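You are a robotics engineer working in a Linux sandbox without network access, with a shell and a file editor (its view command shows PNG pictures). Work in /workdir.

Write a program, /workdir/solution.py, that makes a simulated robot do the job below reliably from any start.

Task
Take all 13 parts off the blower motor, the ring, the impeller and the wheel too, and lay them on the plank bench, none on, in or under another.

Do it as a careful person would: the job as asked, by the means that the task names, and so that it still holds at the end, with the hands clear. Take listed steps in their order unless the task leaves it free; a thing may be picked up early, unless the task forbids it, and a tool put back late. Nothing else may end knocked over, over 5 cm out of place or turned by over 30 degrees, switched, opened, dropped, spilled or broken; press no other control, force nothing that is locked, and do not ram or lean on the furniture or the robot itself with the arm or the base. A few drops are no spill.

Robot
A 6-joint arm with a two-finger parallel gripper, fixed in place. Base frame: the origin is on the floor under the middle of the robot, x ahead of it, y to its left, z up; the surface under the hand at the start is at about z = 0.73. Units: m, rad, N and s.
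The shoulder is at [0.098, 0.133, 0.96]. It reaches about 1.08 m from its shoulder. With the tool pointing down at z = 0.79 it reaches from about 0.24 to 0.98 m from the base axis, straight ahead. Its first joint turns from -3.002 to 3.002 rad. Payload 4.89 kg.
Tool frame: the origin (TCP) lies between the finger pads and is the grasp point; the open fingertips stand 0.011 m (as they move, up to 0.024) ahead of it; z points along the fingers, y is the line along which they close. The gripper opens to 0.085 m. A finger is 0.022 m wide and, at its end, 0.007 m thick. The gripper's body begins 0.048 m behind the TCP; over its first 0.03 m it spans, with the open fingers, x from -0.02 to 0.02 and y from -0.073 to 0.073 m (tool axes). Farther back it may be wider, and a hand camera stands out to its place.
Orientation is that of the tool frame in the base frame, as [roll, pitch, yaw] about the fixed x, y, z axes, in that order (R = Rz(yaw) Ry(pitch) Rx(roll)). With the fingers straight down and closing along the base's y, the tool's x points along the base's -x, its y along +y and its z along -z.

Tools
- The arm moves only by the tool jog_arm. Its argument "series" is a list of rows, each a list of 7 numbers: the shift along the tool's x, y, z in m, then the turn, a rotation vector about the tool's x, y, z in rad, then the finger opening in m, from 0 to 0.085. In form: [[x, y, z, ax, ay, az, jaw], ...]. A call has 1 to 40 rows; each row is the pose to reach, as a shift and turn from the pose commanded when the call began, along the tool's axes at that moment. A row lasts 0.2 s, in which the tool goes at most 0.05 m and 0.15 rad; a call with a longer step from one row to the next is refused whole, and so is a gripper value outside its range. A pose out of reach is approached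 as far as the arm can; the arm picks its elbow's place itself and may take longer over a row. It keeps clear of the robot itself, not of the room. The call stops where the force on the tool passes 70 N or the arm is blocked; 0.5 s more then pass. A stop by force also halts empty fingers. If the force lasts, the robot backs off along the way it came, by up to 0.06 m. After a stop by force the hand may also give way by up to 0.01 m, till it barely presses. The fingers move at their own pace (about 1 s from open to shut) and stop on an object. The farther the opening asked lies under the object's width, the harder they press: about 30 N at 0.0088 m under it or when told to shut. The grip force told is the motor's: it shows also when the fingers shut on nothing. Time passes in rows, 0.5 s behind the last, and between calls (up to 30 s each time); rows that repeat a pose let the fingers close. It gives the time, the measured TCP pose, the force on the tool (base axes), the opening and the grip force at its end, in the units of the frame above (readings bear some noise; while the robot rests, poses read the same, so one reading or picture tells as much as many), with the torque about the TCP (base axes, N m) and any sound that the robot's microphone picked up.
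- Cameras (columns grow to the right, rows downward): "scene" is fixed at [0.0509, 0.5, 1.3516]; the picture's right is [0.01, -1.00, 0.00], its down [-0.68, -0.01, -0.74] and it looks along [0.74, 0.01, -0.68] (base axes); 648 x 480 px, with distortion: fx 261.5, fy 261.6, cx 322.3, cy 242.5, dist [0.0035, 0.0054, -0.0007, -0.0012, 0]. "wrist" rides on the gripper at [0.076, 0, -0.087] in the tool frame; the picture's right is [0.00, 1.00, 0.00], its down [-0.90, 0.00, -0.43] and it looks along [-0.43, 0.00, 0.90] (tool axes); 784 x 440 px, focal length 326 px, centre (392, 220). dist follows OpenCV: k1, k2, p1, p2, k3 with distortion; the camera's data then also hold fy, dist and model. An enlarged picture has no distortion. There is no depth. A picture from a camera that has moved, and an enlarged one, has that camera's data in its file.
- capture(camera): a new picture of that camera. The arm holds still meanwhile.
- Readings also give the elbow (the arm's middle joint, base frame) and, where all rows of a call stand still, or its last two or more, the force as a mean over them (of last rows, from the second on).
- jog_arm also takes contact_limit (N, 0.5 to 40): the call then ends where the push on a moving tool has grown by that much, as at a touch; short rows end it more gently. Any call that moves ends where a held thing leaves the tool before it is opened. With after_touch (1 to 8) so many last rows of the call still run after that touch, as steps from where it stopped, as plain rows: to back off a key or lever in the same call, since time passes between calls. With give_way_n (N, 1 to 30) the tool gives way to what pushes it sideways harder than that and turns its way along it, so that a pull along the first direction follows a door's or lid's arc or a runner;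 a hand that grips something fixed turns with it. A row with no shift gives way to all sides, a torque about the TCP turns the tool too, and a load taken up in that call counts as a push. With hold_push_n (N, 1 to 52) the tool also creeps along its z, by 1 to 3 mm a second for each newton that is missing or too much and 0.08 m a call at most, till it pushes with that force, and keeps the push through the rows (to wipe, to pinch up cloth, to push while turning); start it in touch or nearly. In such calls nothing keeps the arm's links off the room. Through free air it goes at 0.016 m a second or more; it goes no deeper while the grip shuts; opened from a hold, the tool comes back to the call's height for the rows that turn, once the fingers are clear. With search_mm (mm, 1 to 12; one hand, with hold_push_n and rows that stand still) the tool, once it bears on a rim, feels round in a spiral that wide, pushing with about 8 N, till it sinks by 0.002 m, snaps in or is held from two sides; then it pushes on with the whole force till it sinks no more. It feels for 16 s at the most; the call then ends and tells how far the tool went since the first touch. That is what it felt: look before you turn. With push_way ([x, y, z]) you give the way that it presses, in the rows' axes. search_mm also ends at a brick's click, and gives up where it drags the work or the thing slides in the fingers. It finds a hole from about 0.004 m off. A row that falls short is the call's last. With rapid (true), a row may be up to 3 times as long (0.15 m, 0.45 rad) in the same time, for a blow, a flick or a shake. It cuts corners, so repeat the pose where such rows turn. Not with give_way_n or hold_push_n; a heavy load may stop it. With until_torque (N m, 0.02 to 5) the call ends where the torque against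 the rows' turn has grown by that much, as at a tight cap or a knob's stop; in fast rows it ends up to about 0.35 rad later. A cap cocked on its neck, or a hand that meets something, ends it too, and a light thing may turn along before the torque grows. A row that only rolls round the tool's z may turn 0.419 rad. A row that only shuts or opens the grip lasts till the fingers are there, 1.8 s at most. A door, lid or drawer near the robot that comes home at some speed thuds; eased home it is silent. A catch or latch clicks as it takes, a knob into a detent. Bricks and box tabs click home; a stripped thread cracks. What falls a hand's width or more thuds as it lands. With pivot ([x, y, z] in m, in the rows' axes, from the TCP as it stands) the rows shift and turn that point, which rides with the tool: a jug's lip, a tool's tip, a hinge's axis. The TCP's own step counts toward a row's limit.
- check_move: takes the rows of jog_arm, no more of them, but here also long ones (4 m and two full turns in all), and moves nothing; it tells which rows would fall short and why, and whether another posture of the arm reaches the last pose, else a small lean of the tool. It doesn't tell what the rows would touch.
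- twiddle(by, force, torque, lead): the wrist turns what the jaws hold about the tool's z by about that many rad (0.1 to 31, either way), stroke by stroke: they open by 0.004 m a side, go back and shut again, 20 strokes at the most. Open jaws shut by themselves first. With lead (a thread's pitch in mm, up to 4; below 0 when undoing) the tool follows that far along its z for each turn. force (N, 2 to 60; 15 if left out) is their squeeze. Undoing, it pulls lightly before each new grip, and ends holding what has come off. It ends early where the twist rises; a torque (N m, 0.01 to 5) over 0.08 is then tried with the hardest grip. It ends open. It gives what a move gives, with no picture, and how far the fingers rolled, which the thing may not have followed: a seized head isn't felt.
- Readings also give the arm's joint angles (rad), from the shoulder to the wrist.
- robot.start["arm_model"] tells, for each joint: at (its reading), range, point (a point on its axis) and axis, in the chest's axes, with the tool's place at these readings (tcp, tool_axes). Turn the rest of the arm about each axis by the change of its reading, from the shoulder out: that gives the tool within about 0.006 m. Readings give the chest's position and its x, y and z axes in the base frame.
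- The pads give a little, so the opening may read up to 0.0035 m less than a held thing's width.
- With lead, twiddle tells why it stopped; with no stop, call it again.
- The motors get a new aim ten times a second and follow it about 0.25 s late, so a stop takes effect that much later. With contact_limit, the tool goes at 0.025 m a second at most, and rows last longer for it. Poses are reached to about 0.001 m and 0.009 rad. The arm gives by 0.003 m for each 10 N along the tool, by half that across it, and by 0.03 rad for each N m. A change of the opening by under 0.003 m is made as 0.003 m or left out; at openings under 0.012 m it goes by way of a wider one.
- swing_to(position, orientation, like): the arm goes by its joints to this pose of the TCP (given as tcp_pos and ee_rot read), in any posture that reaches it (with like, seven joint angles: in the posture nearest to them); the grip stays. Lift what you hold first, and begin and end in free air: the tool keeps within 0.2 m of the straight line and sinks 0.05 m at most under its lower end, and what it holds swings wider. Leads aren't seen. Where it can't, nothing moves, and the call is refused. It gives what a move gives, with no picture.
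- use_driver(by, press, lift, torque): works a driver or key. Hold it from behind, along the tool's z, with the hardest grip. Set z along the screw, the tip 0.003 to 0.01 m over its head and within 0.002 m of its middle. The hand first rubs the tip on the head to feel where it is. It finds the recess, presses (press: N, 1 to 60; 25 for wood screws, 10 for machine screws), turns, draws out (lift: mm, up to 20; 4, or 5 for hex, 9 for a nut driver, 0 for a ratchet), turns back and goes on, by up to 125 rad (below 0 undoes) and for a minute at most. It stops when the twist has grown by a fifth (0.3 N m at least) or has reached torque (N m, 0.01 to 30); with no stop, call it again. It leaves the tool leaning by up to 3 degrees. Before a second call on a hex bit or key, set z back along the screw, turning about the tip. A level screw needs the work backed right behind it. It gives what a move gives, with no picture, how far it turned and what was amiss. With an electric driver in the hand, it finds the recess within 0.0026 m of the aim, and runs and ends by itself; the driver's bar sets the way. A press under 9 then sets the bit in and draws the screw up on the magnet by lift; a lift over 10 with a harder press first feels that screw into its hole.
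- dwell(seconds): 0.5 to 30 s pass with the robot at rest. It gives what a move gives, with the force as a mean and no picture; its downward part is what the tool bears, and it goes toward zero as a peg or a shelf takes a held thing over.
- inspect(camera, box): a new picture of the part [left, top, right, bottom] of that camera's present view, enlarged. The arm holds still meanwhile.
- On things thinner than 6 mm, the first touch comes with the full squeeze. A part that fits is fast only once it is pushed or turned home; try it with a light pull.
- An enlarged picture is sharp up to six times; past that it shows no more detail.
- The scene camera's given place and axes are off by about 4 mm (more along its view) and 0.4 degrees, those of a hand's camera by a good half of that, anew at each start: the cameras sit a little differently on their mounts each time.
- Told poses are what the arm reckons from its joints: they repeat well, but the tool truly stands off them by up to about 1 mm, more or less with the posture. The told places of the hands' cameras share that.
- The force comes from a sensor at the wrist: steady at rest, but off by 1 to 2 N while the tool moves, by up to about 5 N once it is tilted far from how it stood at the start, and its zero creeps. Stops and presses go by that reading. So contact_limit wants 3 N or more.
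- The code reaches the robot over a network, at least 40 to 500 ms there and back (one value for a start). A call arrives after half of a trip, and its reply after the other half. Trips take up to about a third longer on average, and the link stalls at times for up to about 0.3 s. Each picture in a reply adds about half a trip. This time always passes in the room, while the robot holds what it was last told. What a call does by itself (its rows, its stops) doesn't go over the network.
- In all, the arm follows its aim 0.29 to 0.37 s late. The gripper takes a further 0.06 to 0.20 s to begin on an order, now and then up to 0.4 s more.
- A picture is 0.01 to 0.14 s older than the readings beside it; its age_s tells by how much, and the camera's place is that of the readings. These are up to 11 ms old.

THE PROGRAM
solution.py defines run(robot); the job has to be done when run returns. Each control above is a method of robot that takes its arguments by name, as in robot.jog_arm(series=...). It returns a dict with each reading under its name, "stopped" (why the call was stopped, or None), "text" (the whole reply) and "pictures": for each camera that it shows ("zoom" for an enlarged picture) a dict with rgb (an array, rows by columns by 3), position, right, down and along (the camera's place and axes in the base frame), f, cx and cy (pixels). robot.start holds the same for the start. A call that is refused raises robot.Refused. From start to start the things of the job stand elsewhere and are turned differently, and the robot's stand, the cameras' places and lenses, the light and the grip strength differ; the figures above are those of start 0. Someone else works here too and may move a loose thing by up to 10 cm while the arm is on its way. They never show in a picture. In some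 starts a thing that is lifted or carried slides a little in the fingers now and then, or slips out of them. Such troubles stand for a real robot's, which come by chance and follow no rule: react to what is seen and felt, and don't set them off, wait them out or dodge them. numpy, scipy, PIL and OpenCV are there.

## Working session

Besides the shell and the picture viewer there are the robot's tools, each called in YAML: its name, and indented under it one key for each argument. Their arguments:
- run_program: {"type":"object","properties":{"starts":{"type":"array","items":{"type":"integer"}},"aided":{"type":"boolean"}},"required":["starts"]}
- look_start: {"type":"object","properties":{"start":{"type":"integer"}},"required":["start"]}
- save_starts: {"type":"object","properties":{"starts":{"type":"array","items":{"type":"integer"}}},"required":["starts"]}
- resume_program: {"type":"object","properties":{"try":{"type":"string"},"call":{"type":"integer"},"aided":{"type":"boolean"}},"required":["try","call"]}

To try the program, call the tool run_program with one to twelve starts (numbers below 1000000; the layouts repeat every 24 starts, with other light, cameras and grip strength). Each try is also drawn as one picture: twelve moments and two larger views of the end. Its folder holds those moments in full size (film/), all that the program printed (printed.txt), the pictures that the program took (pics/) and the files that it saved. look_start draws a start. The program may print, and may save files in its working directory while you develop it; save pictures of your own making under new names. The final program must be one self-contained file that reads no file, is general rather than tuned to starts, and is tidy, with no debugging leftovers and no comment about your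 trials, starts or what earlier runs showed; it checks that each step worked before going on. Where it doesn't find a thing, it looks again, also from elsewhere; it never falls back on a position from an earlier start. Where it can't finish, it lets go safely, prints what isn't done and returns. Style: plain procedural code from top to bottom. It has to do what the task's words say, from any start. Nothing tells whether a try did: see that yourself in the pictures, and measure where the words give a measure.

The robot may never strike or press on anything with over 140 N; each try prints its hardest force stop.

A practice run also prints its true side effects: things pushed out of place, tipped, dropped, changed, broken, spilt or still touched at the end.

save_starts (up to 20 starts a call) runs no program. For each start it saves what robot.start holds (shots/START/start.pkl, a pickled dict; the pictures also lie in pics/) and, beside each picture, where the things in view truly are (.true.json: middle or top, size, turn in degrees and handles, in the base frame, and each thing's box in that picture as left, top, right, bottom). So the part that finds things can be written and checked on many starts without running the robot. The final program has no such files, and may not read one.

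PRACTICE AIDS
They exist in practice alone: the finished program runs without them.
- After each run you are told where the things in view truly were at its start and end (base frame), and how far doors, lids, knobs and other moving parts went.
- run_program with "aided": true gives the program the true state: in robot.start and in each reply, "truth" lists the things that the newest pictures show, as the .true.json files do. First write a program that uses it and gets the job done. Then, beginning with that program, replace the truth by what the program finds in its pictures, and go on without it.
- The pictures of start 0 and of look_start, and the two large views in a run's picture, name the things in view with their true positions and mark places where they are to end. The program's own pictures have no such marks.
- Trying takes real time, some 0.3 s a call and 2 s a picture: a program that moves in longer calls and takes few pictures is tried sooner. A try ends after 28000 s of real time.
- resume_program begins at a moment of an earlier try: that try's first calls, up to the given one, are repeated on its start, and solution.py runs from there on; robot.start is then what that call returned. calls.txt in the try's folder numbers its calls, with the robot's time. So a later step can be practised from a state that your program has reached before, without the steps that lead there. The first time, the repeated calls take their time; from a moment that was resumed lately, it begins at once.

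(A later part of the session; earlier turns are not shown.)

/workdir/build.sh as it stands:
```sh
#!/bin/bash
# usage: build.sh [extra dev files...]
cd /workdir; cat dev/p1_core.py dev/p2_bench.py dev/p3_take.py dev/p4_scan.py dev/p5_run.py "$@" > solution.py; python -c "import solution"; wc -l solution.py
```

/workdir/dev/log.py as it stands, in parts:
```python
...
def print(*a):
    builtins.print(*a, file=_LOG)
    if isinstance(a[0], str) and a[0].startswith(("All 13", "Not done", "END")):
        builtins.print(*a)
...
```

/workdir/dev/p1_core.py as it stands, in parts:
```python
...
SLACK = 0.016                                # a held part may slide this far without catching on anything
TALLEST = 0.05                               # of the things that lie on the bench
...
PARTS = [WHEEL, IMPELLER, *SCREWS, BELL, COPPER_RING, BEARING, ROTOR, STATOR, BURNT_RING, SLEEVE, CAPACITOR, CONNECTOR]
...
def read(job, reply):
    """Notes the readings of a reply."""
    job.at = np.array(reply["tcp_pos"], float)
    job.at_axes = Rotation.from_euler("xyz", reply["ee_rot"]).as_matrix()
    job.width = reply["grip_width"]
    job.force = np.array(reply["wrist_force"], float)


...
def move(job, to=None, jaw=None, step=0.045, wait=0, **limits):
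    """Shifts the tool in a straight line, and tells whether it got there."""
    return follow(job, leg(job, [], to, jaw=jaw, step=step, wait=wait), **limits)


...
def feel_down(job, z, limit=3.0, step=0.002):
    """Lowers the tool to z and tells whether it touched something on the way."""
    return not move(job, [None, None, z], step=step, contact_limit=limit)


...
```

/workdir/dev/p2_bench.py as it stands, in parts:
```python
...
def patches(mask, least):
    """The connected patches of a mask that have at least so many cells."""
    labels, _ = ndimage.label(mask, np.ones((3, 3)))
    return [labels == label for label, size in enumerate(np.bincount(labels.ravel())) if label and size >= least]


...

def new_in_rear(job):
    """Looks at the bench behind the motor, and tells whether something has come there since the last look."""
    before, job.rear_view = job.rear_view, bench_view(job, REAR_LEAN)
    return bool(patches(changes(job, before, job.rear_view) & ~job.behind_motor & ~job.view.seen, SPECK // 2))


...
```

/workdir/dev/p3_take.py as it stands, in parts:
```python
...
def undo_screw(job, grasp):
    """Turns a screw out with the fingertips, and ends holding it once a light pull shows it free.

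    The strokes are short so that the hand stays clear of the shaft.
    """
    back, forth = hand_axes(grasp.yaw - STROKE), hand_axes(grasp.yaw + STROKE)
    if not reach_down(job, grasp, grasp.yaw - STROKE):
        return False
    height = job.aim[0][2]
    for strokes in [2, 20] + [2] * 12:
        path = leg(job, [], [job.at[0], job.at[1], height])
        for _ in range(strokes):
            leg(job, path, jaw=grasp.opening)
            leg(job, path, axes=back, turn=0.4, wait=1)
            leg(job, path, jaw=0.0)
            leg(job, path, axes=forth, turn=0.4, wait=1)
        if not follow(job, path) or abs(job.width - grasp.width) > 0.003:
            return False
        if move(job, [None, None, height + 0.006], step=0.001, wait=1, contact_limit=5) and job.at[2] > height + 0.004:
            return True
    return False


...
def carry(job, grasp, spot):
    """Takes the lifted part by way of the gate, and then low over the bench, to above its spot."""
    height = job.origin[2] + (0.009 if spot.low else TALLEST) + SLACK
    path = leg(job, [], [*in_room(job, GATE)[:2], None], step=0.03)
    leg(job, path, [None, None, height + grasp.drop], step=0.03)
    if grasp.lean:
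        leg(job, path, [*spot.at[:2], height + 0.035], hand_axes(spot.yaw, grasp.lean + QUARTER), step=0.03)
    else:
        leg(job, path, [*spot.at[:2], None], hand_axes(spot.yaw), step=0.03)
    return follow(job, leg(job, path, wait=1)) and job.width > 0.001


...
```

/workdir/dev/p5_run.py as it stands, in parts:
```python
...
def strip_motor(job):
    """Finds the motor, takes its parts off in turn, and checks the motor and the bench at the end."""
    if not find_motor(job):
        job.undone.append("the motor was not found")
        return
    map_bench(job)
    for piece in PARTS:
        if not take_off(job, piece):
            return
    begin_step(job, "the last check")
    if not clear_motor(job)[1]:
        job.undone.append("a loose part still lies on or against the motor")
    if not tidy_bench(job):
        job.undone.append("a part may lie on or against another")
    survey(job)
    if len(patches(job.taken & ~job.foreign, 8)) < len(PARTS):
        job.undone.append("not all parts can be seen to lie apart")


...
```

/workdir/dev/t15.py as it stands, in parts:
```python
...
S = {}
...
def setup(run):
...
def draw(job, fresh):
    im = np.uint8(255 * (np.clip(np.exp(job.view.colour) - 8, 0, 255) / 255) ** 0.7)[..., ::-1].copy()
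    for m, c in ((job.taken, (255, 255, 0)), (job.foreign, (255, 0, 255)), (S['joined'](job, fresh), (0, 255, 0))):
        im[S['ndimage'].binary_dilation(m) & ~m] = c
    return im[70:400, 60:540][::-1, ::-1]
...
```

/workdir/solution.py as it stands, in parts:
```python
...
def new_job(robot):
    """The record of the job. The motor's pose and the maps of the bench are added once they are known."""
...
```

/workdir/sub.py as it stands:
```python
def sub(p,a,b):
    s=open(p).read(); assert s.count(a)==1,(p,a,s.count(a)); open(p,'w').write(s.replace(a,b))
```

run_program:
  starts: [200,201,202,203,204,205,206,207,208,209,210,211]

```text
start 200: the program ran to its end; ended at 745 s after 257 calls; force stops 0; side effects: none; picture: runs/024_start200/film.png
truly, at the start (base frame, m): plank bench top [0.7, -0.04, 0.73], turned -90.0 degrees; burnt wire ring middle [0.73, 0.45, 0.777], turned -90.0 degrees; round stator middle [0.73, 0.45, 0.805], turned -90.0 degrees; aluminium end bell middle [0.73, 0.45, 0.841], turned -90.0 degrees; bell screw middle [0.73, 0.411, 0.842], turned -90.0 degrees; black impeller middle [0.73, 0.45, 0.872], turned -90.0 degrees; rusty belt wheel middle [0.73, 0.45, 0.887], turned -90.0 degrees; old white capacitor middle [0.696, 0.512, 0.787], turned -90.0 degrees; beige connector block middle [0.694, 0.388, 0.776], turned -90.0 degrees; cross screwdriver middle [0.699, 0.198, 0.745], turned 77.0 degrees
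truly, at the end (base frame, m): plank bench top [0.7, -0.04, 0.73], turned -90.0 degrees; bronze sleeve middle [0.55, 0.14, 0.74], turned -90.0 degrees; burnt wire ring middle [0.41, 0.349, 0.736], turned -90.0 degrees; round stator middle [0.631, 0.24, 0.75], turned -90.0 degrees; cage rotor middle [0.441, 0.207, 0.746], turned -93.0 degrees; shaft bearing middle [0.519, 0.659, 0.733], turned -89.0 degrees; aluminium end bell middle [0.64, 0.67, 0.746], turned -135.0 degrees; copper wire ring middle [0.41, 0.59, 0.736], turned -90.0 degrees; bell screw middle [0.41, 0.27, 0.738], turned 106.0 degrees; bell screw middle [0.61, 0.16, 0.738], turned 112.0 degrees; black impeller middle [0.44, 0.69, 0.737], turned -90.0 degrees; rusty belt wheel middle [0.529, 0.73, 0.738], turned -90.0 degrees; old white capacitor middle [0.48, 0.279, 0.752], turned -90.0 degrees; beige connector block middle [0.41, 0.5, 0.741], turned -90.0 degrees
All 13 parts lie apart on the bench.

start 201: the program ran to its end; ended at 750 s after 271 calls; force stops 0; side effects: none; picture: runs/024_start201/film.png
truly, at the start (base frame, m): plank bench top [0.65, -0.19, 0.73], turned -90.0 degrees; burnt wire ring middle [0.68, 0.3, 0.777], turned -90.0 degrees; round stator middle [0.68, 0.3, 0.805], turned -90.0 degrees; aluminium end bell middle [0.68, 0.3, 0.841], turned -90.0 degrees; bell screw middle [0.68, 0.26, 0.842], turned -90.0 degrees; black impeller middle [0.68, 0.3, 0.872], turned -90.0 degrees; rusty belt wheel middle [0.68, 0.3, 0.887], turned -90.0 degrees; old white capacitor middle [0.646, 0.362, 0.787], turned -90.0 degrees; beige connector block middle [0.644, 0.238, 0.776], turned -90.0 degrees; cross screwdriver middle [0.641, -0.022, 0.745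], turned 78.0 degrees
truly, at the end (base frame, m): plank bench top [0.65, -0.19, 0.73], turned -90.0 degrees; bronze sleeve middle [0.5, 0.08, 0.74], turned -90.0 degrees; burnt wire ring middle [0.525, 0.584, 0.736], turned -89.0 degrees; round stator middle [0.36, 0.18, 0.75], turned -90.0 degrees; cage rotor middle [0.392, 0.564, 0.746], turned -87.0 degrees; shaft bearing middle [0.48, -0.021, 0.733], turned -83.0 degrees; aluminium end bell middle [0.38, 0.45, 0.746], turned -90.0 degrees; copper wire ring middle [0.62, 0.53, 0.736], turned -90.0 degrees; bell screw middle [0.352, 0.089, 0.738], turned 126.0 degrees; bell screw middle [0.57, 0.59, 0.738], turned 119.0 degrees; black impeller middle [0.42, 0.039, 0.737], turned -90.0 degrees; rusty belt wheel middle [0.55, 0.01, 0.738], turned -90.0 degrees; old white capacitor middle [0.6, 0.081, 0.752], turned -90.0 degrees; beige connector block middle [0.5, 0.5, 0.741], turned -90.0 degrees
All 13 parts lie apart on the bench.

start 202: the program ran to its end; ended at 722 s after 275 calls; force stops 0; side effects: none; picture: runs/024_start202/film.png
truly, at the start (base frame, m): plank bench top [0.6, 0.01, 0.73], turned -90.0 degrees; burnt wire ring middle [0.63, 0.5, 0.777], turned -90.0 degrees; round stator middle [0.63, 0.5, 0.805], turned -90.0 degrees; aluminium end bell middle [0.63, 0.5, 0.841], turned -90.0 degrees; bell screw middle [0.63, 0.54, 0.842], turned -90.0 degrees; bell screw middle [0.63, 0.461, 0.842], turned -90.0 degrees; black impeller middle [0.63, 0.5, 0.872], turned -90.0 degrees; rusty belt wheel middle [0.63, 0.5, 0.887], turned -90.0 degrees; old white capacitor middle [0.596, 0.562, 0.787], turned -90.0 degrees; beige connector block middle [0.594,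 0.438, 0.776], turned -90.0 degrees; cross screwdriver middle [0.597, 0.215, 0.745], turned 89.0 degrees
truly, at the end (base frame, m): plank bench top [0.6, 0.01, 0.73], turned -90.0 degrees; bronze sleeve middle [0.49, 0.378, 0.74], turned -111.0 degrees; burnt wire ring middle [0.46, 0.17, 0.736], turned -90.0 degrees; round stator middle [0.37, 0.67, 0.75], turned -90.0 degrees; cage rotor middle [0.339, 0.247, 0.746], turned -93.0 degrees; shaft bearing middle [0.349, 0.749, 0.733], turned -89.0 degrees; aluminium end bell middle [0.55, 0.731, 0.746], turned -135.0 degrees; copper wire ring middle [0.309, 0.329, 0.736], turned -90.0 degrees; bell screw middle [0.3, 0.71, 0.738], turned 115.0 degrees; bell screw middle [0.52, 0.21, 0.738], turned 102.0 degrees; black impeller middle [0.431, 0.78, 0.737], turned -90.0 degrees; rusty belt wheel middle [0.404, 0.503, 0.738], turned -91.0 degrees; old white capacitor middle [0.4, 0.321, 0.752], turned -87.0 degrees; beige connector block middle [0.36, 0.41, 0.741], turned -90.0 degrees
All 13 parts lie apart on the bench.

start 203: the program ran to its end; ended at 846 s after 327 calls; force stops 0; side effects: none; picture: runs/024_start203/film.png
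truly, at the start (base frame, m): plank bench top [0.6, -0.04, 0.73], turned -90.0 degrees; burnt wire ring middle [0.63, 0.45, 0.777], turned -90.0 degrees; round stator middle [0.63, 0.45, 0.805], turned -90.0 degrees; aluminium end bell middle [0.63, 0.45, 0.841], turned -90.0 degrees; bell screw middle [0.63, 0.411, 0.842], turned -90.0 degrees; black impeller middle [0.63, 0.45, 0.872], turned -90.0 degrees; rusty belt wheel middle [0.63, 0.45, 0.887], turned -90.0 degrees; old white capacitor middle [0.596, 0.512, 0.787], turned -90.0 degrees; beige connector block middle [0.594, 0.388, 0.776], turned -90.0 degrees; cross screwdriver middle [0.636, 0.068, 0.745], turned 122.0 degrees
truly, at the end (base frame, m): plank bench top [0.6, -0.04, 0.73], turned -90.0 degrees; bronze sleeve middle [0.43, 0.691, 0.74], turned -90.0 degrees; burnt wire ring middle [0.462, 0.12, 0.736], turned -90.0 degrees; round stator middle [0.571, 0.231, 0.75], turned -90.0 degrees; cage rotor middle [0.34, 0.198, 0.746], turned -93.0 degrees; shaft bearing middle [0.58, 0.721, 0.733], turned -133.0 degrees; aluminium end bell middle [0.323, 0.298, 0.746], turned -95.0 degrees; copper wire ring middle [0.41, 0.78, 0.736], turned -90.0 degrees; bell screw middle [0.37, 0.71, 0.738], turned 115.0 degrees; bell screw middle [0.52, 0.161, 0.738], turned 126.0 degrees; black impeller middle [0.501, 0.74, 0.737], turned -90.0 degrees; rusty belt wheel middle [0.3, 0.659, 0.738], turned -90.0 degrees; old white capacitor middle [0.301, 0.58, 0.752], turned -90.0 degrees; beige connector block middle [0.481, 0.23, 0.741], turned -90.0 degrees
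Not done: not all parts can be seen to lie apart.

start 204: the program ran to its end; ended at 708 s after 261 calls; force stops 0; side effects: none; picture: runs/024_start204/film.png
truly, at the start (base frame, m): plank bench top [0.65, 0.01, 0.73], turned -90.0 degrees; burnt wire ring middle [0.68, 0.5, 0.777], turned -90.0 degrees; round stator middle [0.68, 0.5, 0.805], turned -90.0 degrees; aluminium end bell middle [0.68, 0.5, 0.841], turned -90.0 degrees; bell screw middle [0.68, 0.54, 0.842], turned -90.0 degrees; bell screw middle [0.68, 0.461, 0.842], turned -90.0 degrees; black impeller middle [0.68, 0.5, 0.872], turned -90.0 degrees; rusty belt wheel middle [0.68, 0.5, 0.887], turned -90.0 degrees; old white capacitor middle [0.646, 0.562, 0.787], turned -90.0 degrees; beige connector block middle [0.644, 0.438, 0.776], turned -90.0 degrees
truly, at the end (base frame, m): plank bench top [0.65, 0.01, 0.73], turned -90.0 degrees; bronze sleeve middle [0.449, 0.73, 0.74], turned -135.0 degrees; burnt wire ring middle [0.511, 0.159, 0.736], turned -90.0 degrees; round stator middle [0.359, 0.411, 0.75], turned -91.0 degrees; cage rotor middle [0.39, 0.233, 0.746], turned -87.0 degrees; shaft bearing middle [0.409, 0.8, 0.733], turned -91.0 degrees; aluminium end bell middle [0.56, 0.73, 0.746], turned -135.0 degrees; copper wire ring middle [0.36, 0.63, 0.736], turned -90.0 degrees; bell screw middle [0.35, 0.321, 0.738], turned 121.0 degrees; bell screw middle [0.47, 0.78, 0.738], turned 121.0 degrees; black impeller middle [0.591, 0.209, 0.737], turned -90.0 degrees; rusty belt wheel middle [0.369, 0.73, 0.738], turned -85.0 degrees; old white capacitor middle [0.63, 0.29, 0.752], turned -89.0 degrees; beige connector block middle [0.419, 0.321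, 0.741], turned -90.0 degrees
All 13 parts lie apart on the bench.

start 205: the program ran to its end; ended at 733 s after 261 calls; force stops 0; side effects: none; picture: runs/024_start205/film.png
truly, at the start (base frame, m): plank bench top [0.7, -0.54, 0.73], turned -90.0 degrees; burnt wire ring middle [0.73, -0.05, 0.777], turned -90.0 degrees; round stator middle [0.73, -0.05, 0.805], turned -90.0 degrees; aluminium end bell middle [0.73, -0.05, 0.841], turned -90.0 degrees; black impeller middle [0.73, -0.05, 0.872], turned -90.0 degrees; rusty belt wheel middle [0.73, -0.05, 0.887], turned -90.0 degrees; old white capacitor middle [0.696, 0.012, 0.787], turned -90.0 degrees; beige connector block middle [0.694, -0.112, 0.776], turned -90.0 degrees
truly, at the end (base frame, m): plank bench top [0.7, -0.54, 0.73], turned -90.0 degrees; bronze sleeve middle [0.55, -0.299, 0.74], turned -45.0 degrees; burnt wire ring middle [0.68, 0.16, 0.736], turned -90.0 degrees; round stator middle [0.421, -0.17, 0.75], turned -90.0 degrees; cage rotor middle [0.57, 0.248, 0.746], turned -93.0 degrees; shaft bearing middle [0.441, 0.231, 0.733], turned -89.0 degrees; aluminium end bell middle [0.441, 0.08, 0.746], turned -90.0 degrees; copper wire ring middle [0.54, -0.389, 0.736], turned -90.0 degrees; bell screw middle [0.41, -0.26, 0.738], turned 102.0 degrees; bell screw middle [0.41, 0.171, 0.738], turned 101.0 degrees; black impeller middle [0.47, -0.309, 0.737], turned -90.0 degrees; rusty belt wheel middle [0.611, -0.34, 0.738], turned -90.0 degrees; old white capacitor middle [0.5, 0.17, 0.752], turned -135.0 degrees; beige connector block middle [0.581, 0.16, 0.741], turned -90.0 degrees
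All 13 parts lie apart on the bench.

start 206: the program ran to its end; ended at 643 s after 226 calls; force stops 0; side effects: none; picture: runs/024_start206/film.png
truly, at the start (base frame, m): plank bench top [0.7, 0.06, 0.73], turned -90.0 degrees; burnt wire ring middle [0.73, 0.55, 0.777], turned -90.0 degrees; round stator middle [0.73, 0.55, 0.805], turned -90.0 degrees; aluminium end bell middle [0.73, 0.55, 0.841], turned -90.0 degrees; black impeller middle [0.73, 0.55, 0.872], turned -90.0 degrees; rusty belt wheel middle [0.73, 0.55, 0.887], turned -90.0 degrees; old white capacitor middle [0.696, 0.612, 0.787], turned -90.0 degrees; beige connector block middle [0.694, 0.488, 0.776], turned -90.0 degrees
truly, at the end (base frame, m): plank bench top [0.7, 0.06, 0.73], turned -90.0 degrees; bronze sleeve middle [0.551, 0.23, 0.74], turned -90.0 degrees; burnt wire ring middle [0.49, 0.38, 0.736], turned -90.0 degrees; round stator middle [0.63, 0.341, 0.75], turned -90.0 degrees; cage rotor middle [0.44, 0.283, 0.746], turned -87.0 degrees; shaft bearing middle [0.49, 0.759, 0.733], turned -90.0 degrees; aluminium end bell middle [0.4, 0.64, 0.746], turned -90.0 degrees; copper wire ring middle [0.38, 0.479, 0.736], turned -90.0 degrees; bell screw middle [0.449, 0.8, 0.738], turned 76.0 degrees; bell screw middle [0.62, 0.26, 0.738], turned 114.0 degrees; black impeller middle [0.38, 0.379, 0.737], turned -90.0 degrees; rusty belt wheel middle [0.39, 0.75, 0.738], turned -90.0 degrees; old white capacitor middle [0.56, 0.731, 0.752], turned 0.0 degrees; beige connector block middle [0.5, 0.691, 0.741], turned -90.0 degrees
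All 13 parts lie apart on the bench.

start 207: the program ran to its end; ended at 682 s after 226 calls; force stops 0; side effects: none; picture: runs/024_start207/film.png
truly, at the start (base frame, m): plank bench top [0.6, -0.09, 0.73], turned -90.0 degrees; burnt wire ring middle [0.63, 0.4, 0.777], turned -90.0 degrees; round stator middle [0.63, 0.4, 0.805], turned -90.0 degrees; aluminium end bell middle [0.63, 0.4, 0.841], turned -90.0 degrees; bell screw middle [0.63, 0.44, 0.842], turned -90.0 degrees; bell screw middle [0.63, 0.36, 0.842], turned -90.0 degrees; black impeller middle [0.63, 0.4, 0.872], turned -90.0 degrees; rusty belt wheel middle [0.63, 0.4, 0.887], turned -90.0 degrees; old white capacitor middle [0.596, 0.462, 0.787], turned -90.0 degrees; beige connector block middle [0.594, 0.338, 0.776], turned -90.0 degrees
truly, at the end (base frame, m): plank bench top [0.6, -0.09, 0.73], turned -90.0 degrees; bronze sleeve middle [0.38, 0.59, 0.74], turned -90.0 degrees; burnt wire ring middle [0.31, 0.429, 0.736], turned -90.0 degrees; round stator middle [0.49, 0.62, 0.75], turned -90.0 degrees; cage rotor middle [0.34, 0.653, 0.746], turned -87.0 degrees; shaft bearing middle [0.5, 0.729, 0.733], turned -90.0 degrees; aluminium end bell middle [0.34, 0.279, 0.746], turned -90.0 degrees; copper wire ring middle [0.32, 0.519, 0.736], turned -90.0 degrees; bell screw middle [0.31, 0.59, 0.738], turned 109.0 degrees; bell screw middle [0.31, 0.181, 0.738], turned 114.0 degrees; black impeller middle [0.569, 0.68, 0.737], turned -90.0 degrees; rusty belt wheel middle [0.37, 0.14, 0.738], turned -90.0 degrees; old white capacitor middle [0.58, 0.59, 0.752], turned -90.0 degrees; beige connector block middle [0.429, 0.54, 0.741], turned -90.0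 degrees
All 13 parts lie apart on the bench.

start 208: the program ran to its end; ended at 691 s after 226 calls; force stops 0; side effects: none; picture: runs/024_start208/film.png
truly, at the start (base frame, m): plank bench top [0.7, 0.06, 0.73], turned -90.0 degrees; burnt wire ring middle [0.73, 0.55, 0.777], turned -90.0 degrees; round stator middle [0.73, 0.55, 0.805], turned -90.0 degrees; aluminium end bell middle [0.73, 0.55, 0.841], turned -90.0 degrees; bell screw middle [0.73, 0.59, 0.842], turned -90.0 degrees; bell screw middle [0.73, 0.51, 0.842], turned -90.0 degrees; black impeller middle [0.73, 0.55, 0.872], turned -90.0 degrees; rusty belt wheel middle [0.73, 0.55, 0.887], turned -90.0 degrees; old white capacitor middle [0.696, 0.612, 0.787], turned -90.0 degrees; beige connector block middle [0.694, 0.488, 0.776], turned -90.0 degrees; cross screwdriver middle [0.733, 0.216, 0.745], turned 129.0 degrees
truly, at the end (base frame, m): plank bench top [0.7, 0.06, 0.73], turned -90.0 degrees; bronze sleeve middle [0.539, 0.719, 0.74], turned -90.0 degrees; burnt wire ring middle [0.48, 0.38, 0.736], turned -90.0 degrees; round stator middle [0.59, 0.331, 0.75], turned -90.0 degrees; cage rotor middle [0.441, 0.298, 0.746], turned -93.0 degrees; shaft bearing middle [0.49, 0.76, 0.733], turned -93.0 degrees; aluminium end bell middle [0.4, 0.64, 0.746], turned -90.0 degrees; copper wire ring middle [0.37, 0.48, 0.736], turned -90.0 degrees; bell screw middle [0.45, 0.8, 0.738], turned 50.0 degrees; bell screw middle [0.61, 0.251, 0.738], turned 98.0 degrees; black impeller middle [0.379, 0.38, 0.737], turned -90.0 degrees; rusty belt wheel middle [0.391, 0.751, 0.738], turned -90.0 degrees; old white capacitor middle [0.46, 0.471, 0.752],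 turned -90.0 degrees; beige connector block middle [0.51, 0.651, 0.741], turned -90.0 degrees
All 13 parts lie apart on the bench.

start 209: the program ran to its end; ended at 907 s after 334 calls; force stops 0; side effects: none; picture: runs/024_start209/film.png
truly, at the start (base frame, m): plank bench top [0.7, -0.04, 0.73], turned -90.0 degrees; burnt wire ring middle [0.73, 0.45, 0.777], turned -90.0 degrees; round stator middle [0.73, 0.45, 0.805], turned -90.0 degrees; aluminium end bell middle [0.73, 0.45, 0.841], turned -90.0 degrees; bell screw middle [0.73, 0.411, 0.842], turned -90.0 degrees; black impeller middle [0.73, 0.45, 0.872], turned -90.0 degrees; rusty belt wheel middle [0.73, 0.45, 0.887], turned -90.0 degrees; old white capacitor middle [0.696, 0.512, 0.787], turned -90.0 degrees; beige connector block middle [0.694, 0.388, 0.776], turned -90.0 degrees; cross screwdriver middle [0.629, 0.157, 0.745], turned 83.0 degrees
truly, at the end (base frame, m): plank bench top [0.7, -0.04, 0.73], turned -90.0 degrees; bronze sleeve middle [0.58, 0.231, 0.74], turned -89.0 degrees; burnt wire ring middle [0.41, 0.341, 0.736], turned -90.0 degrees; round stator middle [0.41, 0.54, 0.75], turned -93.0 degrees; cage rotor middle [0.504, 0.624, 0.746], turned -86.0 degrees; shaft bearing middle [0.55, 0.161, 0.733], turned -90.0 degrees; aluminium end bell middle [0.64, 0.67, 0.746], turned -135.0 degrees; copper wire ring middle [0.501, 0.279, 0.736], turned -89.0 degrees; bell screw middle [0.411, 0.62, 0.738], turned 118.0 degrees; bell screw middle [0.41, 0.26, 0.738], turned 112.0 degrees; black impeller middle [0.529, 0.719, 0.737], turned -90.0 degrees; rusty belt wheel middle [0.43, 0.7, 0.738], turned -92.0 degrees; old white capacitor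 middle [0.41, 0.429, 0.752], turned -90.0 degrees; beige connector block middle [0.6, 0.311, 0.741], turned -90.0 degrees
All 13 parts lie apart on the bench.

start 210: the program ran to its end; ended at 705 s after 226 calls; force stops 0; side effects: none; picture: runs/024_start210/film.png
truly, at the start (base frame, m): plank bench top [0.7, 0.06, 0.73], turned -90.0 degrees; burnt wire ring middle [0.73, 0.55, 0.777], turned -90.0 degrees; round stator middle [0.73, 0.55, 0.805], turned -90.0 degrees; aluminium end bell middle [0.73, 0.55, 0.841], turned -90.0 degrees; bell screw middle [0.73, 0.511, 0.842], turned -90.0 degrees; black impeller middle [0.73, 0.55, 0.872], turned -90.0 degrees; rusty belt wheel middle [0.73, 0.55, 0.887], turned -90.0 degrees; old white capacitor middle [0.696, 0.612, 0.787], turned -90.0 degrees; beige connector block middle [0.694, 0.488, 0.776], turned -90.0 degrees; cross screwdriver middle [0.68, 0.246, 0.745], turned 120.0 degrees
truly, at the end (base frame, m): plank bench top [0.7, 0.06, 0.73], turned -90.0 degrees; bronze sleeve middle [0.549, 0.212, 0.74], turned -90.0 degrees; burnt wire ring middle [0.559, 0.73, 0.736], turned -135.0 degrees; round stator middle [0.49, 0.38, 0.75], turned -90.0 degrees; cage rotor middle [0.441, 0.297, 0.746], turned -93.0 degrees; shaft bearing middle [0.479, 0.749, 0.733], turned -90.0 degrees; aluminium end bell middle [0.399, 0.641, 0.746], turned -90.0 degrees; copper wire ring middle [0.38, 0.478, 0.736], turned -90.0 degrees; bell screw middle [0.599, 0.24, 0.738], turned 111.0 degrees; bell screw middle [0.449, 0.8, 0.738], turned 62.0 degrees; black impeller middle [0.38, 0.38, 0.737], turned -90.0 degrees; rusty belt wheel middle [0.389, 0.75, 0.738], turned -90.0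 degrees; old white capacitor middle [0.62, 0.39, 0.752], turned -90.0 degrees; beige connector block middle [0.449, 0.54, 0.741], turned -90.0 degrees
All 13 parts lie apart on the bench.

start 211: the program ran to its end; ended at 657 s after 226 calls; force stops 0; side effects: none; picture: runs/024_start211/film.png
truly, at the start (base frame, m): plank bench top [0.7, 0.01, 0.73], turned -90.0 degrees; burnt wire ring middle [0.73, 0.5, 0.777], turned -90.0 degrees; round stator middle [0.73, 0.5, 0.805], turned -90.0 degrees; aluminium end bell middle [0.73, 0.5, 0.841], turned -90.0 degrees; bell screw middle [0.73, 0.46, 0.842], turned -90.0 degrees; black impeller middle [0.73, 0.5, 0.872], turned -90.0 degrees; rusty belt wheel middle [0.73, 0.5, 0.887], turned -90.0 degrees; old white capacitor middle [0.696, 0.562, 0.787], turned -90.0 degrees; beige connector block middle [0.694, 0.438, 0.776], turned -90.0 degrees; cross screwdriver middle [0.654, 0.26, 0.745], turned 127.0 degrees
truly, at the end (base frame, m): plank bench top [0.7, 0.01, 0.73], turned -90.0 degrees; bronze sleeve middle [0.541, 0.299, 0.74], turned -90.0 degrees; burnt wire ring middle [0.48, 0.66, 0.736], turned -90.0 degrees; round stator middle [0.401, 0.551, 0.75], turned -90.0 degrees; cage rotor middle [0.46, 0.23, 0.746], turned -90.0 degrees; shaft bearing middle [0.47, 0.311, 0.733], turned -90.0 degrees; aluminium end bell middle [0.42, 0.41, 0.746], turned -90.0 degrees; copper wire ring middle [0.561, 0.721, 0.736], turned -135.0 degrees; bell screw middle [0.401, 0.63, 0.738], turned 113.0 degrees; bell screw middle [0.401, 0.31, 0.738], turned 125.0 degrees; black impeller middle [0.47, 0.76, 0.737], turned -90.0 degrees; rusty belt wheel middle [0.39, 0.7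, 0.738], turned -90.0 degrees; old white capacitor middle [0.521, 0.37, 0.752], turned -90.0 degrees; beige connector block middle [0.641, 0.67, 0.741], turned -135.0 degrees
All 13 parts lie apart on the bench.
```

```bash
cd /workdir; awk '{ $1=$2=$3=""; print }' runs/024_start203/calls.txt | sort | uniq -c; ls runs/024_start203; python - <<'E'
import sys; sys.path.insert(0,'/workdir/dev')
import pickle, numpy as np
M={200:(.73,.45),201:(.68,.3),202:(.63,.5),203:(.63,.45),204:(.68,.5),205:(.73,-.05),206:(.73,.55),207:(.63,.4),208:(.73,.55),209:(.73,.45),210:(.73,.55),211:(.73,.5)}
for s,m in M.items():
    pickle.dump(dict(origin=np.array([*m,.73]),yaw=0.0,eye_error=np.zeros(3)),open(f'/workdir/runs/024_start{s}/job.pkl','wb'))
E
python dev/t15.py 024_start{200,201,202,204,205,206,207,208,209,210,211} 024_start203,5,12,18
```

```text
      1    capture
    121    inspect
    205    jog_arm
calls.txt
film
film.png
pics
printed.txt
solution.py
024_start200 1:1[459] 2:2[756] 3:2[] 4:3[56] 5:4[67] 6:5[1486] 7:6[780] 8:7[139] 9:8[1046] 10:9[1623] 11:10[618] 12:11[209] 13:12[480] 14:13[379] 15:13[]
024_start201 1:2[431] 2:2[703] 3:3[23] 4:4[63] 5:5[1472] 6:5[] 7:6[726] 8:8[146] 9:8[883] 10:9[1457] 11:10[587] 12:11[171] 13:12[410] 14:14[331] 15:13[]
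024_start202 1:1[431] 2:2[717] 3:2[] 4:3[60] 5:4[54] 6:5[1435] 7:6[720] 8:7[139] 9:8[1037] 10:9[1404] 11:10[601] 12:11[175] 13:12[445] 14:13[338] 15:13[]
024_start204 1:1[426] 2:1[401] 3:2[696] 4:3[31] 5:4[60] 6:5[1320] 7:6[721] 8:7[143] 9:8[1022] 10:9[1464] 11:10[594] 12:11[163] 13:12[410] 14:13[310] 15:13[]
024_start205 1:1[469] 2:2[727] 3:2[] 4:3[59] 5:5[66] 6:5[1494] 7:6[790] 8:7[156] 9:8[964] 10:9[1601] 11:10[632] 12:11[180] 13:12[456] 14:14[323] 15:12[]
024_start206 1:1[424] 2:2[720] 3:3[58] 4:4[49] 5:5[1506] 6:6[744] 7:7[149] 8:8[1019] 9:9[1514] 10:10[617] 11:11[197] 12:12[383] 13:13[356] 14:13[]
024_start207 1:1[408] 2:2[734] 3:3[66] 4:4[49] 5:5[1408] 6:6[723] 7:7[127] 8:8[876] 9:9[1343] 10:10[587] 11:11[170] 12:11[344] 13:13[289] 14:13[]
024_start208 1:1[414] 2:2[689] 3:3[51] 4:4[48] 5:5[1453] 6:6[733] 7:7[129] 8:8[967] 9:9[1473] 10:10[591] 11:11[168] 12:13[404] 13:13[295] 14:13[]
024_start209 1:1[422] 2:1[388] 3:2[702] 4:2[] 5:3[56] 6:4[47] 7:5[1339] 8:6[750] 9:6[717] 10:7[139] 11:8[855] 12:9[1310] 13:10[578] 14:11[170] 15:12[384] 16:13[317] 17:13[]
024_start210 1:1[432] 2:2[722] 3:3[50] 4:4[49] 5:5[1481] 6:6[737] 7:7[148] 8:8[1004] 9:9[1638] 10:10[620] 11:11[211] 12:12[451] 13:13[349] 14:13[]
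024_start211 1:1[426] 2:2[737] 3:3[55] 4:4[58] 5:5[1528] 6:6[755] 7:7[160] 8:8[1074] 9:9[1577] 10:10[627] 11:11[189] 12:12[464] 13:13[369] 14:13[]
024_start203 1:1[421] 2:2[702] 3:2[] 4:3[57] 5:4[56] 6:4[] 7:5[1427] 8:5[] 9:6[738] 10:7[118] 11:7[1064,767] 12:8[1561] 13:9[609] 14:10[176] 15:11[422] 16:12[344] 17:12[]
```

View /workdir/pics/a.png

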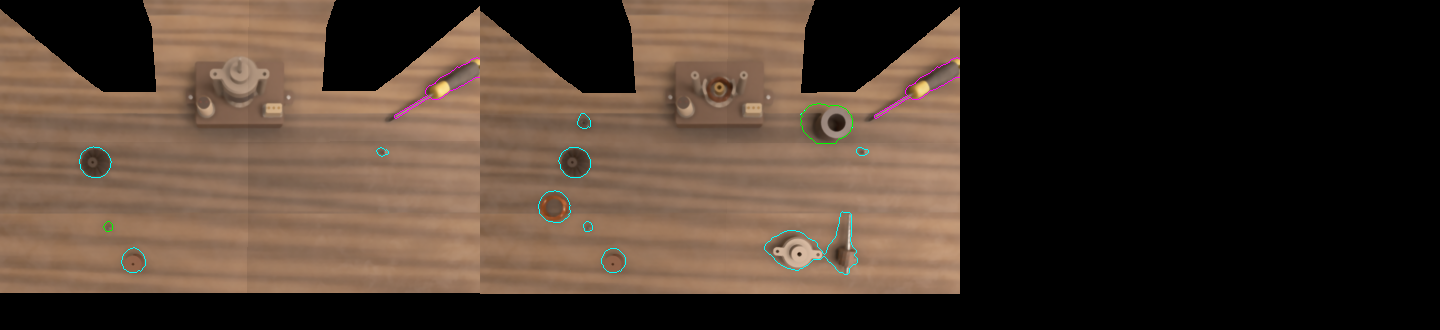

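```bash
cd /workdir && for s in 200 202 203 205 209 206; do echo -n "$s: "; awk '$4=="jog_arm"{printf "%s:%d ", $1, $2-p; p=$2} $4!="jog_arm"{printf "."; p=$2}' runs/024_start$s/calls.txt | sed 's/\.\.\.\.\+/\n/g' | sed -n '4,8p' | tr '\n' '|' | sed -E 's/[0-9]+://g' | cut -c1-330; echo; done; grep -l "undo_screw False" runs/02[23]*/log.txt; grep -h -B3 "undo_screw False" runs/0{16,18,20,22,23}*/log.txt | grep -v -E "spot|fresh|^--" | cut -c1-150 | head -30
```

```text
200: 3 5 2 2 5 3 1 3 3 |2 5 2 3 2 |5 .1 .1 .1 .1 .6 5 6 1 12 12 12 12 12 11 1 1 8 2 1 5 4 1 3 3 |5 .1 .1 .1 .1 .7 5 6 1 12 13 12 13 13 11 1 1 7 2 1 4 4 1 3 3 |3 6 2 4 5 3 1 3 2 |

202: 6 .1 .1 .1 .1 .5 4 2 1 1 2 5 3 1 3 3 |2 5 6 2 3 |6 .1 .1 .1 .1 .6 5 7 1 12 12 11 11 12 11 0 2 1 4 4 1 3 3 |6 .1 .1 .1 .1 .6 5 6 1 11 12 12 11 12 12 1 1 7 2 1 4 4 1 3 3 |3 6 2 4 4 3 1 3 2 |

203: 3 4 1 2 5 3 1 3 3 |2 5 2 3 2 |6 .1 .1 .1 .1 .6 5 6 1 12 12 12 12 12 11 1 1 7 2 1 5 4 1 3 3 |6 .1 .1 .1 .1 .7 5 6 1 11 12 11 12 12 12 1 1 7 2 1 5 4 1 3 3 |3 6 2 3 1 2 3 |

205: 4 4 2 1 1 2 5 3 1 3 3 |5 5 2 3 4 |5 .1 .1 .1 .1 .4 5 6 1 12 12 11 12 12 12 1 1 8 2 1 5 4 1 3 3 |5 .1 .1 .1 .1 .4 5 6 1 12 12 12 12 12 11 1 1 8 2 1 5 4 1 3 3 |4 6 2 4 4 3 1 3 3 |

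209: 5 .1 .1 .1 .1 .4 .1 .1 .1 .1 .8 8 3 1 3 4 7 1 3 3 |4 4 2 1 1 2 5 3 2 3 3 |3 5 2 3 2 |5 .1 .1 .1 .1 .7 5 6 2 12 13 11 12 12 11 1 1 7 2 1 4 4 1 3 3 |5 .1 .1 .1 .1 .7 5 6 1 12 13 12 12 12 12 1 1 7 2 1 5 4 2 3 3 |

206: 3 4 2 2 5 3 1 3 3 |2 5 6 1 11 12 11 12 12 11 0 1 7 2 1 4 4 1 3 3 |2 5 6 1 11 12 11 12 12 11 0 1 7 2 1 5 4 1 3 2 |3 6 1 4 4 3 1 3 3 |3 6 1 4 4 3 1 3 3 |

runs/023_start110/log.txt
runs/023_start111/log.txt
runs/023_start116/log.txt
== left bell screw
  361 stop [0.0002 0.0396 0.1441] 0.0 [0.  0.4 0.9] LEFT  
361 undo_screw False [0.0002 0.0396 0.1441] 0.0 [0.  0.4 0.9]
  TRANSFER FAILED arrived False fallen []
  311 scan4 [(33, [[-92, -88], [-219, -207], [4, 6]])]
331 undo_screw False [-0.0005 -0.0384  0.1411] 0.0 [-0.5 -0.1  0.3]
  TRANSFER FAILED arrived False fallen []
  350 scan5 []
369 undo_screw False [-0.0003 -0.039   0.1409] 0.0 [-0.3 -0.1 -0.5]
  TRANSFER FAILED arrived False fallen []
  387 scan6 [(44, [[-92, -87], [-217, -204], [5, 9]])]
407 undo_screw False [ 0.0003 -0.0398  0.1411] 0.0 [0.3 0.  1. ]
== left bell screw
  633 stop [-0.0023  0.0403  0.1439] 0.0 [-0.5 -0.1  0.2] LEFT  
633 undo_screw False [-0.0023  0.0403  0.1439] 0.0 [-0.5 -0.1  0.2]
== left bell screw
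  286 stop [0.0022 0.0389 0.1444] 0.0 [-0.1  0.2  1.3] LEFT  
286 undo_screw False [0.0022 0.0389 0.1444] 0.0 [-0.1  0.2  1.3]
== right bell screw
  104 stop [ 0.0021 -0.0394  0.144 ] 0.0 [-0.4  0.6  0.4] LEFT  
104 undo_screw False [ 0.0021 -0.0394  0.144 ] 0.0 [-0.4  0.6  0.4]
== right bell screw
  164 stop [ 0.0009 -0.0388  0.1438] 0.0 [-0.2  0.4  1. ] LEFT  
164 undo_screw False [ 0.0009 -0.0388  0.1438] 0.0 [-0.2  0.4  1. ]grep: runs/016*/log.txt: No such file or directory
```

```bash
cd /workdir && grep -h -B4 "undo_screw False" runs/023*/log.txt | cut -c1-150 | head -16; python - <<'E'
import glob,re,numpy as np
from collections import defaultdict
D=defaultdict(list)
for f in glob.glob('/workdir/runs/02[023]*/log.txt'):
    for b in re.split(r'(?m)^(?=== )',open(f).read())[1:]:
        name=b.split('\n')[0][3:]
        m=re.search(r'(take_hold|undo_screw) (True|False) \[([^\]]*)\]',b)
        if m: D[name].append([float(v) for v in m.group(3).split()])
for k,v in D.items():
    v=np.array(v)*1000
    print(k,len(v),np.round(np.median(v,0),1),'sd',np.round(v.std(0),2),'max dev',np.round(np.abs(v-np.median(v,0)).max(0),1))
E
```

```text
  fresh [(49, [-0.36, 0.19])] 3
== left bell screw
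  spot ([-0.329, 0.241], 1.57, False)
  286 stop [0.0022 0.0389 0.1444] 0.0 [-0.1  0.2  1.3] LEFT  
286 undo_screw False [0.0022 0.0389 0.1444] 0.0 [-0.1  0.2  1.3]
--
  fresh [(708, [-0.06, 0.28])] 2
== right bell screw
  spot ([-0.321, -0.219], 1.58, True)
  104 stop [ 0.0021 -0.0394  0.144 ] 0.0 [-0.4  0.6  0.4] LEFT  
104 undo_screw False [ 0.0021 -0.0394  0.144 ] 0.0 [-0.4  0.6  0.4]
--
152 tidy_bench True [-0.1334 -0.0006  0.4495] 0.0851 [-1.2  0.1  0.5]
== right bell screw
  spot ([-0.32, 0.22], 1.57, True)
  164 stop [ 0.0009 -0.0388  0.1438] 0.0 [-0.2  0.4  1. ] LEFT  
belt wheel 20 [ -0.    0.  174.3] sd [0.26 0.4  0.31] max dev [0.6 1.  0.7]
impeller 20 [0.000e+00 1.000e-01 1.522e+02] sd [0.25 0.4  0.35] max dev [0.7 0.8 0.7]
right bell screw 20 [  0.2 -39.4 147. ] sd [0.69 0.32 1.01] max dev [2.  0.8 3.2]
left bell screw 20 [  0.   39.5 147. ] sd [0.83 0.39 0.93] max dev [2.3 0.8 3.1]
end bell 20 [  0.   -0.2 120.7] sd [0.44 0.42 0.43] max dev [1.1 0.8 1.4]
copper wire ring 20 [1.000e-01 1.000e-01 1.204e+02] sd [0.29 0.43 0.39] max dev [0.8 1.  0.8]
shaft bearing 20 [  0.    0.  127.3] sd [0.29 0.45 0.41] max dev [0.6 0.9 1.1]
rotor 20 [ -6.4  -0.2 137.8] sd [0.43 0.31 0.36] max dev [0.9 0.6 0.6]
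stator 20 [ 0.   0.  83.4] sd [ 0.28  0.27 17.27] max dev [ 0.6  0.5 79.2]
burnt wire ring 20 [ 0.1  0.1 64.2] sd [ 0.31  0.31 22.49] max dev [  0.7   0.6 103.2]
bronze sleeve 20 [-0.1  0.2 73.3] sd [ 0.65  0.43 10.03] max dev [ 2.7  1.  46. ]
capacitor 20 [-34.1  61.8  77.1] sd [0.29 0.36 0.32] max dev [0.7 0.8 0.7]
connector block 20 [-36.  -61.9  69. ] sd [0.34 0.42 0.29] max dev [0.8 1.  0.6]
```

```bash
cd /workdir && cp solution.py final_v1.py && sed -n '38,50p' runs/024_start200/calls.txt | tr '\n' ';'; cat > dev/x.py <<'E'


def run(robot):
    job = new_job(robot)
    job.aim = (job.at, job.at_axes, 0.016)
    def show(tag, r):
        print(tag, np.round(r["tcp_pos"], 4).tolist(), r["grip_width"], r["grip_force"], r["wrist_force"], r["wrist_torque"], r.get("stopped"), r["text"][r["text"].find("sound"):][:60] if "sound" in r["text"] else "")
    show("start", robot.start)
    for k in range(2):
        show("shut", robot.jog_arm(series=[[0, 0, 0, 0, 0, 0, 0.0]]))
        for i in range(2):
            show("turn", robot.jog_arm(series=[[0, 0, 0, 0, 0, -0.375, 0.0], [0, 0, 0, 0, 0, -0.75, 0.0]]))
        show("open", robot.jog_arm(series=[[0, 0, 0, 0, 0, 0, 0.016]]))
        robot.jog_arm(series=[[0, 0, 0, 0, 0, 0.375 * i, 0.016] for i in (1, 2, 3, 4)])
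E
./build.sh dev/x.py
```

```text
38 83.3 s jog_arm;39 86.7 s jog_arm;40 88.6 s jog_arm;41 92.1 s jog_arm;42 95.6 s jog_arm;43 95.8 s inspect;44 96.2 s inspect;45 96.5 s inspect;46 96.9 s inspect;47 99.8 s jog_arm;48 105.3 s jog_arm;49 108.0 s jog_arm;50 111.1 s jog_arm;1040 solution.py
```

resume_program:
  try: "runs/024_start200"
  call: 48

```text
start 200: the program ran to its end; ended at 121 s after 10 calls; force stops 0; side effects: none; picture: runs/025_start200/film.png
truly, at the start (base frame, m): plank bench top [0.7, -0.04, 0.73], turned -90.0 degrees; burnt wire ring middle [0.73, 0.45, 0.777], turned -90.0 degrees; round stator middle [0.73, 0.45, 0.805], turned -90.0 degrees; aluminium end bell middle [0.73, 0.45, 0.841], turned -90.0 degrees; bell screw middle [0.73, 0.411, 0.842], turned -90.0 degrees; black impeller middle [0.73, 0.45, 0.872], turned -90.0 degrees; rusty belt wheel middle [0.73, 0.45, 0.887], turned -90.0 degrees; old white capacitor middle [0.696, 0.512, 0.787], turned -90.0 degrees; beige connector block middle [0.694, 0.388, 0.776], turned -90.0 degrees; cross screwdriver middle [0.699, 0.198, 0.745], turned 77.0 degrees
truly, at the end (base frame, m): plank bench top [0.7, -0.04, 0.73], turned -90.0 degrees; burnt wire ring middle [0.73, 0.45, 0.777], turned -90.0 degrees; round stator middle [0.73, 0.45, 0.805], turned -90.0 degrees; cage rotor middle [0.729, 0.45, 0.837], turned -90.0 degrees; aluminium end bell middle [0.73, 0.45, 0.841], turned -90.0 degrees; bell screw middle [0.73, 0.411, 0.842], turned -88.0 degrees; black impeller middle [0.44, 0.69, 0.737], turned -90.0 degrees; rusty belt wheel middle [0.529, 0.73, 0.738], turned -90.0 degrees; old white capacitor middle [0.696, 0.512, 0.787], turned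 -90.0 degrees; beige connector block middle [0.694, 0.388, 0.776], turned -90.0 degrees; cross screwdriver middle [0.699, 0.198, 0.745], turned 77.0 degrees
start [0.7306, 0.4108, 0.8715] 0.016 0.0 [-0.2, -0.1, 0.5] [0.01, -0.03, 0.01] None 
shut [0.7308, 0.4107, 0.8721] 0.0108 32.9 [-0.6, 0.0, 1.7] [-0.01, -0.08, 0.02] None 
turn [0.7308, 0.4106, 0.8741] 0.0 22.9 [0.1, -0.2, 1.3] [0.03, -0.01, 0.01] stopped in row 2: the held thing left the tool; the commanded pose is now the measured one 
turn [0.7306, 0.4107, 0.8742] 0.0 22.8 [0.9, 0.0, 0.8] [-0.01, 0.13, 0.0] stopped in row 2: the held thing left the tool; the commanded pose is now the measured one 
open [0.7306, 0.4107, 0.8741] 0.016 0.0 [0.3, -0.6, -0.2] [0.08, 0.04, 0.0] None 
shut [0.7306, 0.4108, 0.8742] 0.0 26.2 [0.4, 0.2, -0.4] [-0.03, 0.07, 0.01] None 
turn [0.7306, 0.4108, 0.8743] 0.0 26.2 [0.4, 0.3, 0.4] [-0.04, 0.06, 0.01] None 
turn [0.7305, 0.4109, 0.8742] 0.0 26.4 [0.2, 0.5, 0.0] [-0.07, 0.04, 0.0] None 
open [0.7305, 0.4109, 0.8741] 0.016 0.0 [0.4, 0.9, -0.1] [-0.12, 0.05, 0.01] None
```

```bash
cd /workdir && python - <<'E'
from sub import sub
sub('dev/x.py','''    for k in range(2):
''','''    touched = feel_down(job, job.at[2] - 0.004, step=0.001)
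    print("touch", touched, job.at, job.force, job.aim[0])
    move(job, job.at + (0, 0, 0.0001))
    print("rest", job.at, job.force)
    for k in range(2):
''')
sub('dev/x.py','r["wrist_torque"], r.get("stopped"), r["text"][r["text"].find("sound"):][:60] if "sound" in r["text"] else ""','r["wrist_torque"][2], bool(r.get("stopped"))')
E
./build.sh dev/x.py
```

```text
1044 solution.py
```

resume_program:
  try: "runs/024_start200"
  call: 48

```text
start 200: the program ran to its end; ended at 124 s after 12 calls; force stops 0; side effects: none; picture: runs/026_start200/film.png
truly, at the start (base frame, m): plank bench top [0.7, -0.04, 0.73], turned -90.0 degrees; burnt wire ring middle [0.73, 0.45, 0.777], turned -90.0 degrees; round stator middle [0.73, 0.45, 0.805], turned -90.0 degrees; aluminium end bell middle [0.73, 0.45, 0.841], turned -90.0 degrees; bell screw middle [0.73, 0.411, 0.842], turned -90.0 degrees; black impeller middle [0.73, 0.45, 0.872], turned -90.0 degrees; rusty belt wheel middle [0.73, 0.45, 0.887], turned -90.0 degrees; old white capacitor middle [0.696, 0.512, 0.787], turned -90.0 degrees; beige connector block middle [0.694, 0.388, 0.776], turned -90.0 degrees; cross screwdriver middle [0.699, 0.198, 0.745], turned 77.0 degrees
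truly, at the end (base frame, m): plank bench top [0.7, -0.04, 0.73], turned -90.0 degrees; burnt wire ring middle [0.73, 0.45, 0.777], turned -90.0 degrees; round stator middle [0.73, 0.45, 0.805], turned -90.0 degrees; cage rotor middle [0.729, 0.45, 0.837], turned -90.0 degrees; aluminium end bell middle [0.73, 0.45, 0.841], turned -90.0 degrees; bell screw middle [0.73, 0.411, 0.843], turned 82.0 degrees; black impeller middle [0.44, 0.69, 0.737], turned -90.0 degrees; rusty belt wheel middle [0.529, 0.73, 0.738], turned -90.0 degrees; old white capacitor middle [0.696, 0.512, 0.787], turned -90.0 degrees; beige connector block middle [0.694, 0.388, 0.776], turned -90.0 degrees; cross screwdriver middle [0.699, 0.198, 0.745], turned 77.0 degrees
start [0.7306, 0.4108, 0.8715] 0.016 0.0 [-0.2, -0.1, 0.5] 0.01 False
touch True [0.7308 0.4107 0.8705] [0.  0.2 0.9] [0.7306 0.4108 0.8705]
rest [0.7308 0.4107 0.8705] [0.  0.  0.7]
shut [0.7308, 0.4107, 0.8706] 0.0108 32.8 [0.4, 0.0, 0.4] -0.01 False
turn [0.7304, 0.4108, 0.8707] 0.0108 32.8 [-2.1, 1.7, 1.1] 0.0 False
turn [0.7299, 0.4109, 0.8707] 0.0108 32.6 [-4.2, -0.6, 1.4] 0.0 False
open [0.7298, 0.4109, 0.8707] 0.0164 0.1 [0.5, 0.6, 1.0] 0.02 False
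shut [0.731, 0.411, 0.8708] 0.0108 32.7 [-0.3, 1.4, 0.0] 0.01 False
turn [0.7305, 0.4111, 0.871] 0.0108 32.6 [-2.4, 2.2, 0.3] -0.01 False
turn [0.73, 0.4109, 0.8711] 0.0108 32.4 [-4.4, -0.4, 0.3] -0.01 False
open [0.7296, 0.4112, 0.871] 0.016 0.1 [0.8, 0.6, -0.5] -0.01 False
```

```bash
cd /workdir && python - <<'E'
from sub import sub
p='dev/p3_take.py'
sub(p,'''    The strokes are short so that the hand stays clear of the shaft.
''','''    The fingertips go right down onto the bell, as they would slip off the head's rounded top. The
    strokes are short so that the hand stays clear of the shaft.
''')
sub(p,'''    height = job.aim[0][2]
''','''    feel_down(job, job.at[2] - 0.003, step=0.001)
    height = job.at[2]
''')
sub(p,'''    """Takes the lifted part by way of the gate, and then low over the bench, to above its spot."""
    height = job.origin[2] + (0.009 if spot.low else TALLEST) + SLACK
''','''    """Takes the lifted part by way of the gate to above its spot, low where the way is free.

    The rotor is swung onto its side on the way, and so sweeps wide.
    """
    height = job.origin[2] + (0.009 if spot.low and not grasp.lean else TALLEST) + SLACK
''')
p='dev/p2_bench.py'
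sub(p,'''def new_in_rear(job):
''','''def parts_seen(job):
    """How many things have come to lie apart on the bench. A thin neck between two, as of a shadow, doesn't count."""
    return sum(max(1, len(patches(ndimage.binary_erosion(patch, iterations=4), 25)))
               for patch in patches(job.taken & ~job.foreign, 8))


def new_in_rear(job):
''')
sub('dev/p5_run.py','len(patches(job.taken & ~job.foreign, 8)) < len(PARTS)','parts_seen(job) < len(PARTS)')
E
python - <<'E'
import sys,glob,os; sys.path.insert(0,'/workdir/dev')
from t15 import *
ims=[]
for d in sorted(glob.glob('/workdir/runs/02[0234]_*')):
    run=os.path.basename(d)
    job,front=setup(run)
    job.robot.queue=list(front[-1]); S['survey'](job)
    n=S['parts_seen'](job)
    print(run[4:].replace('start',''),len(S['patches'](job.taken & ~job.foreign, 8)),n,end=' | ')
    if n<13 and len(ims)<6 and run not in ('020_start22','023_start115','022_start98'): ims.append(draw(job,[]))
if ims: cv2.imwrite('/workdir/pics/a.png',np.hstack(ims[:3]))
E
```

```text
0 12 12 | 12 12 12 | 18 13 13 | 22 11 11 | 23 13 13 | 4 13 13 | 101 13 13 | 102 13 13 | 104 13 13 | 106 14 14 | 107 13 13 | 109 13 13 | 97 13 13 | 98 12 12 | 110 13 13 | 111 13 13 | 112 13 13 | 115 12 12 | 116 13 13 | 117 13 13 | 200 13 13 | 201 13 13 | 202 13 13 | 203 12 13 | 204 13 13 | 205 12 13 | 206 13 13 | 207 13 13 | 208 13 13 | 209 13 13 | 210 13 13 | 211 13 13 | 
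```

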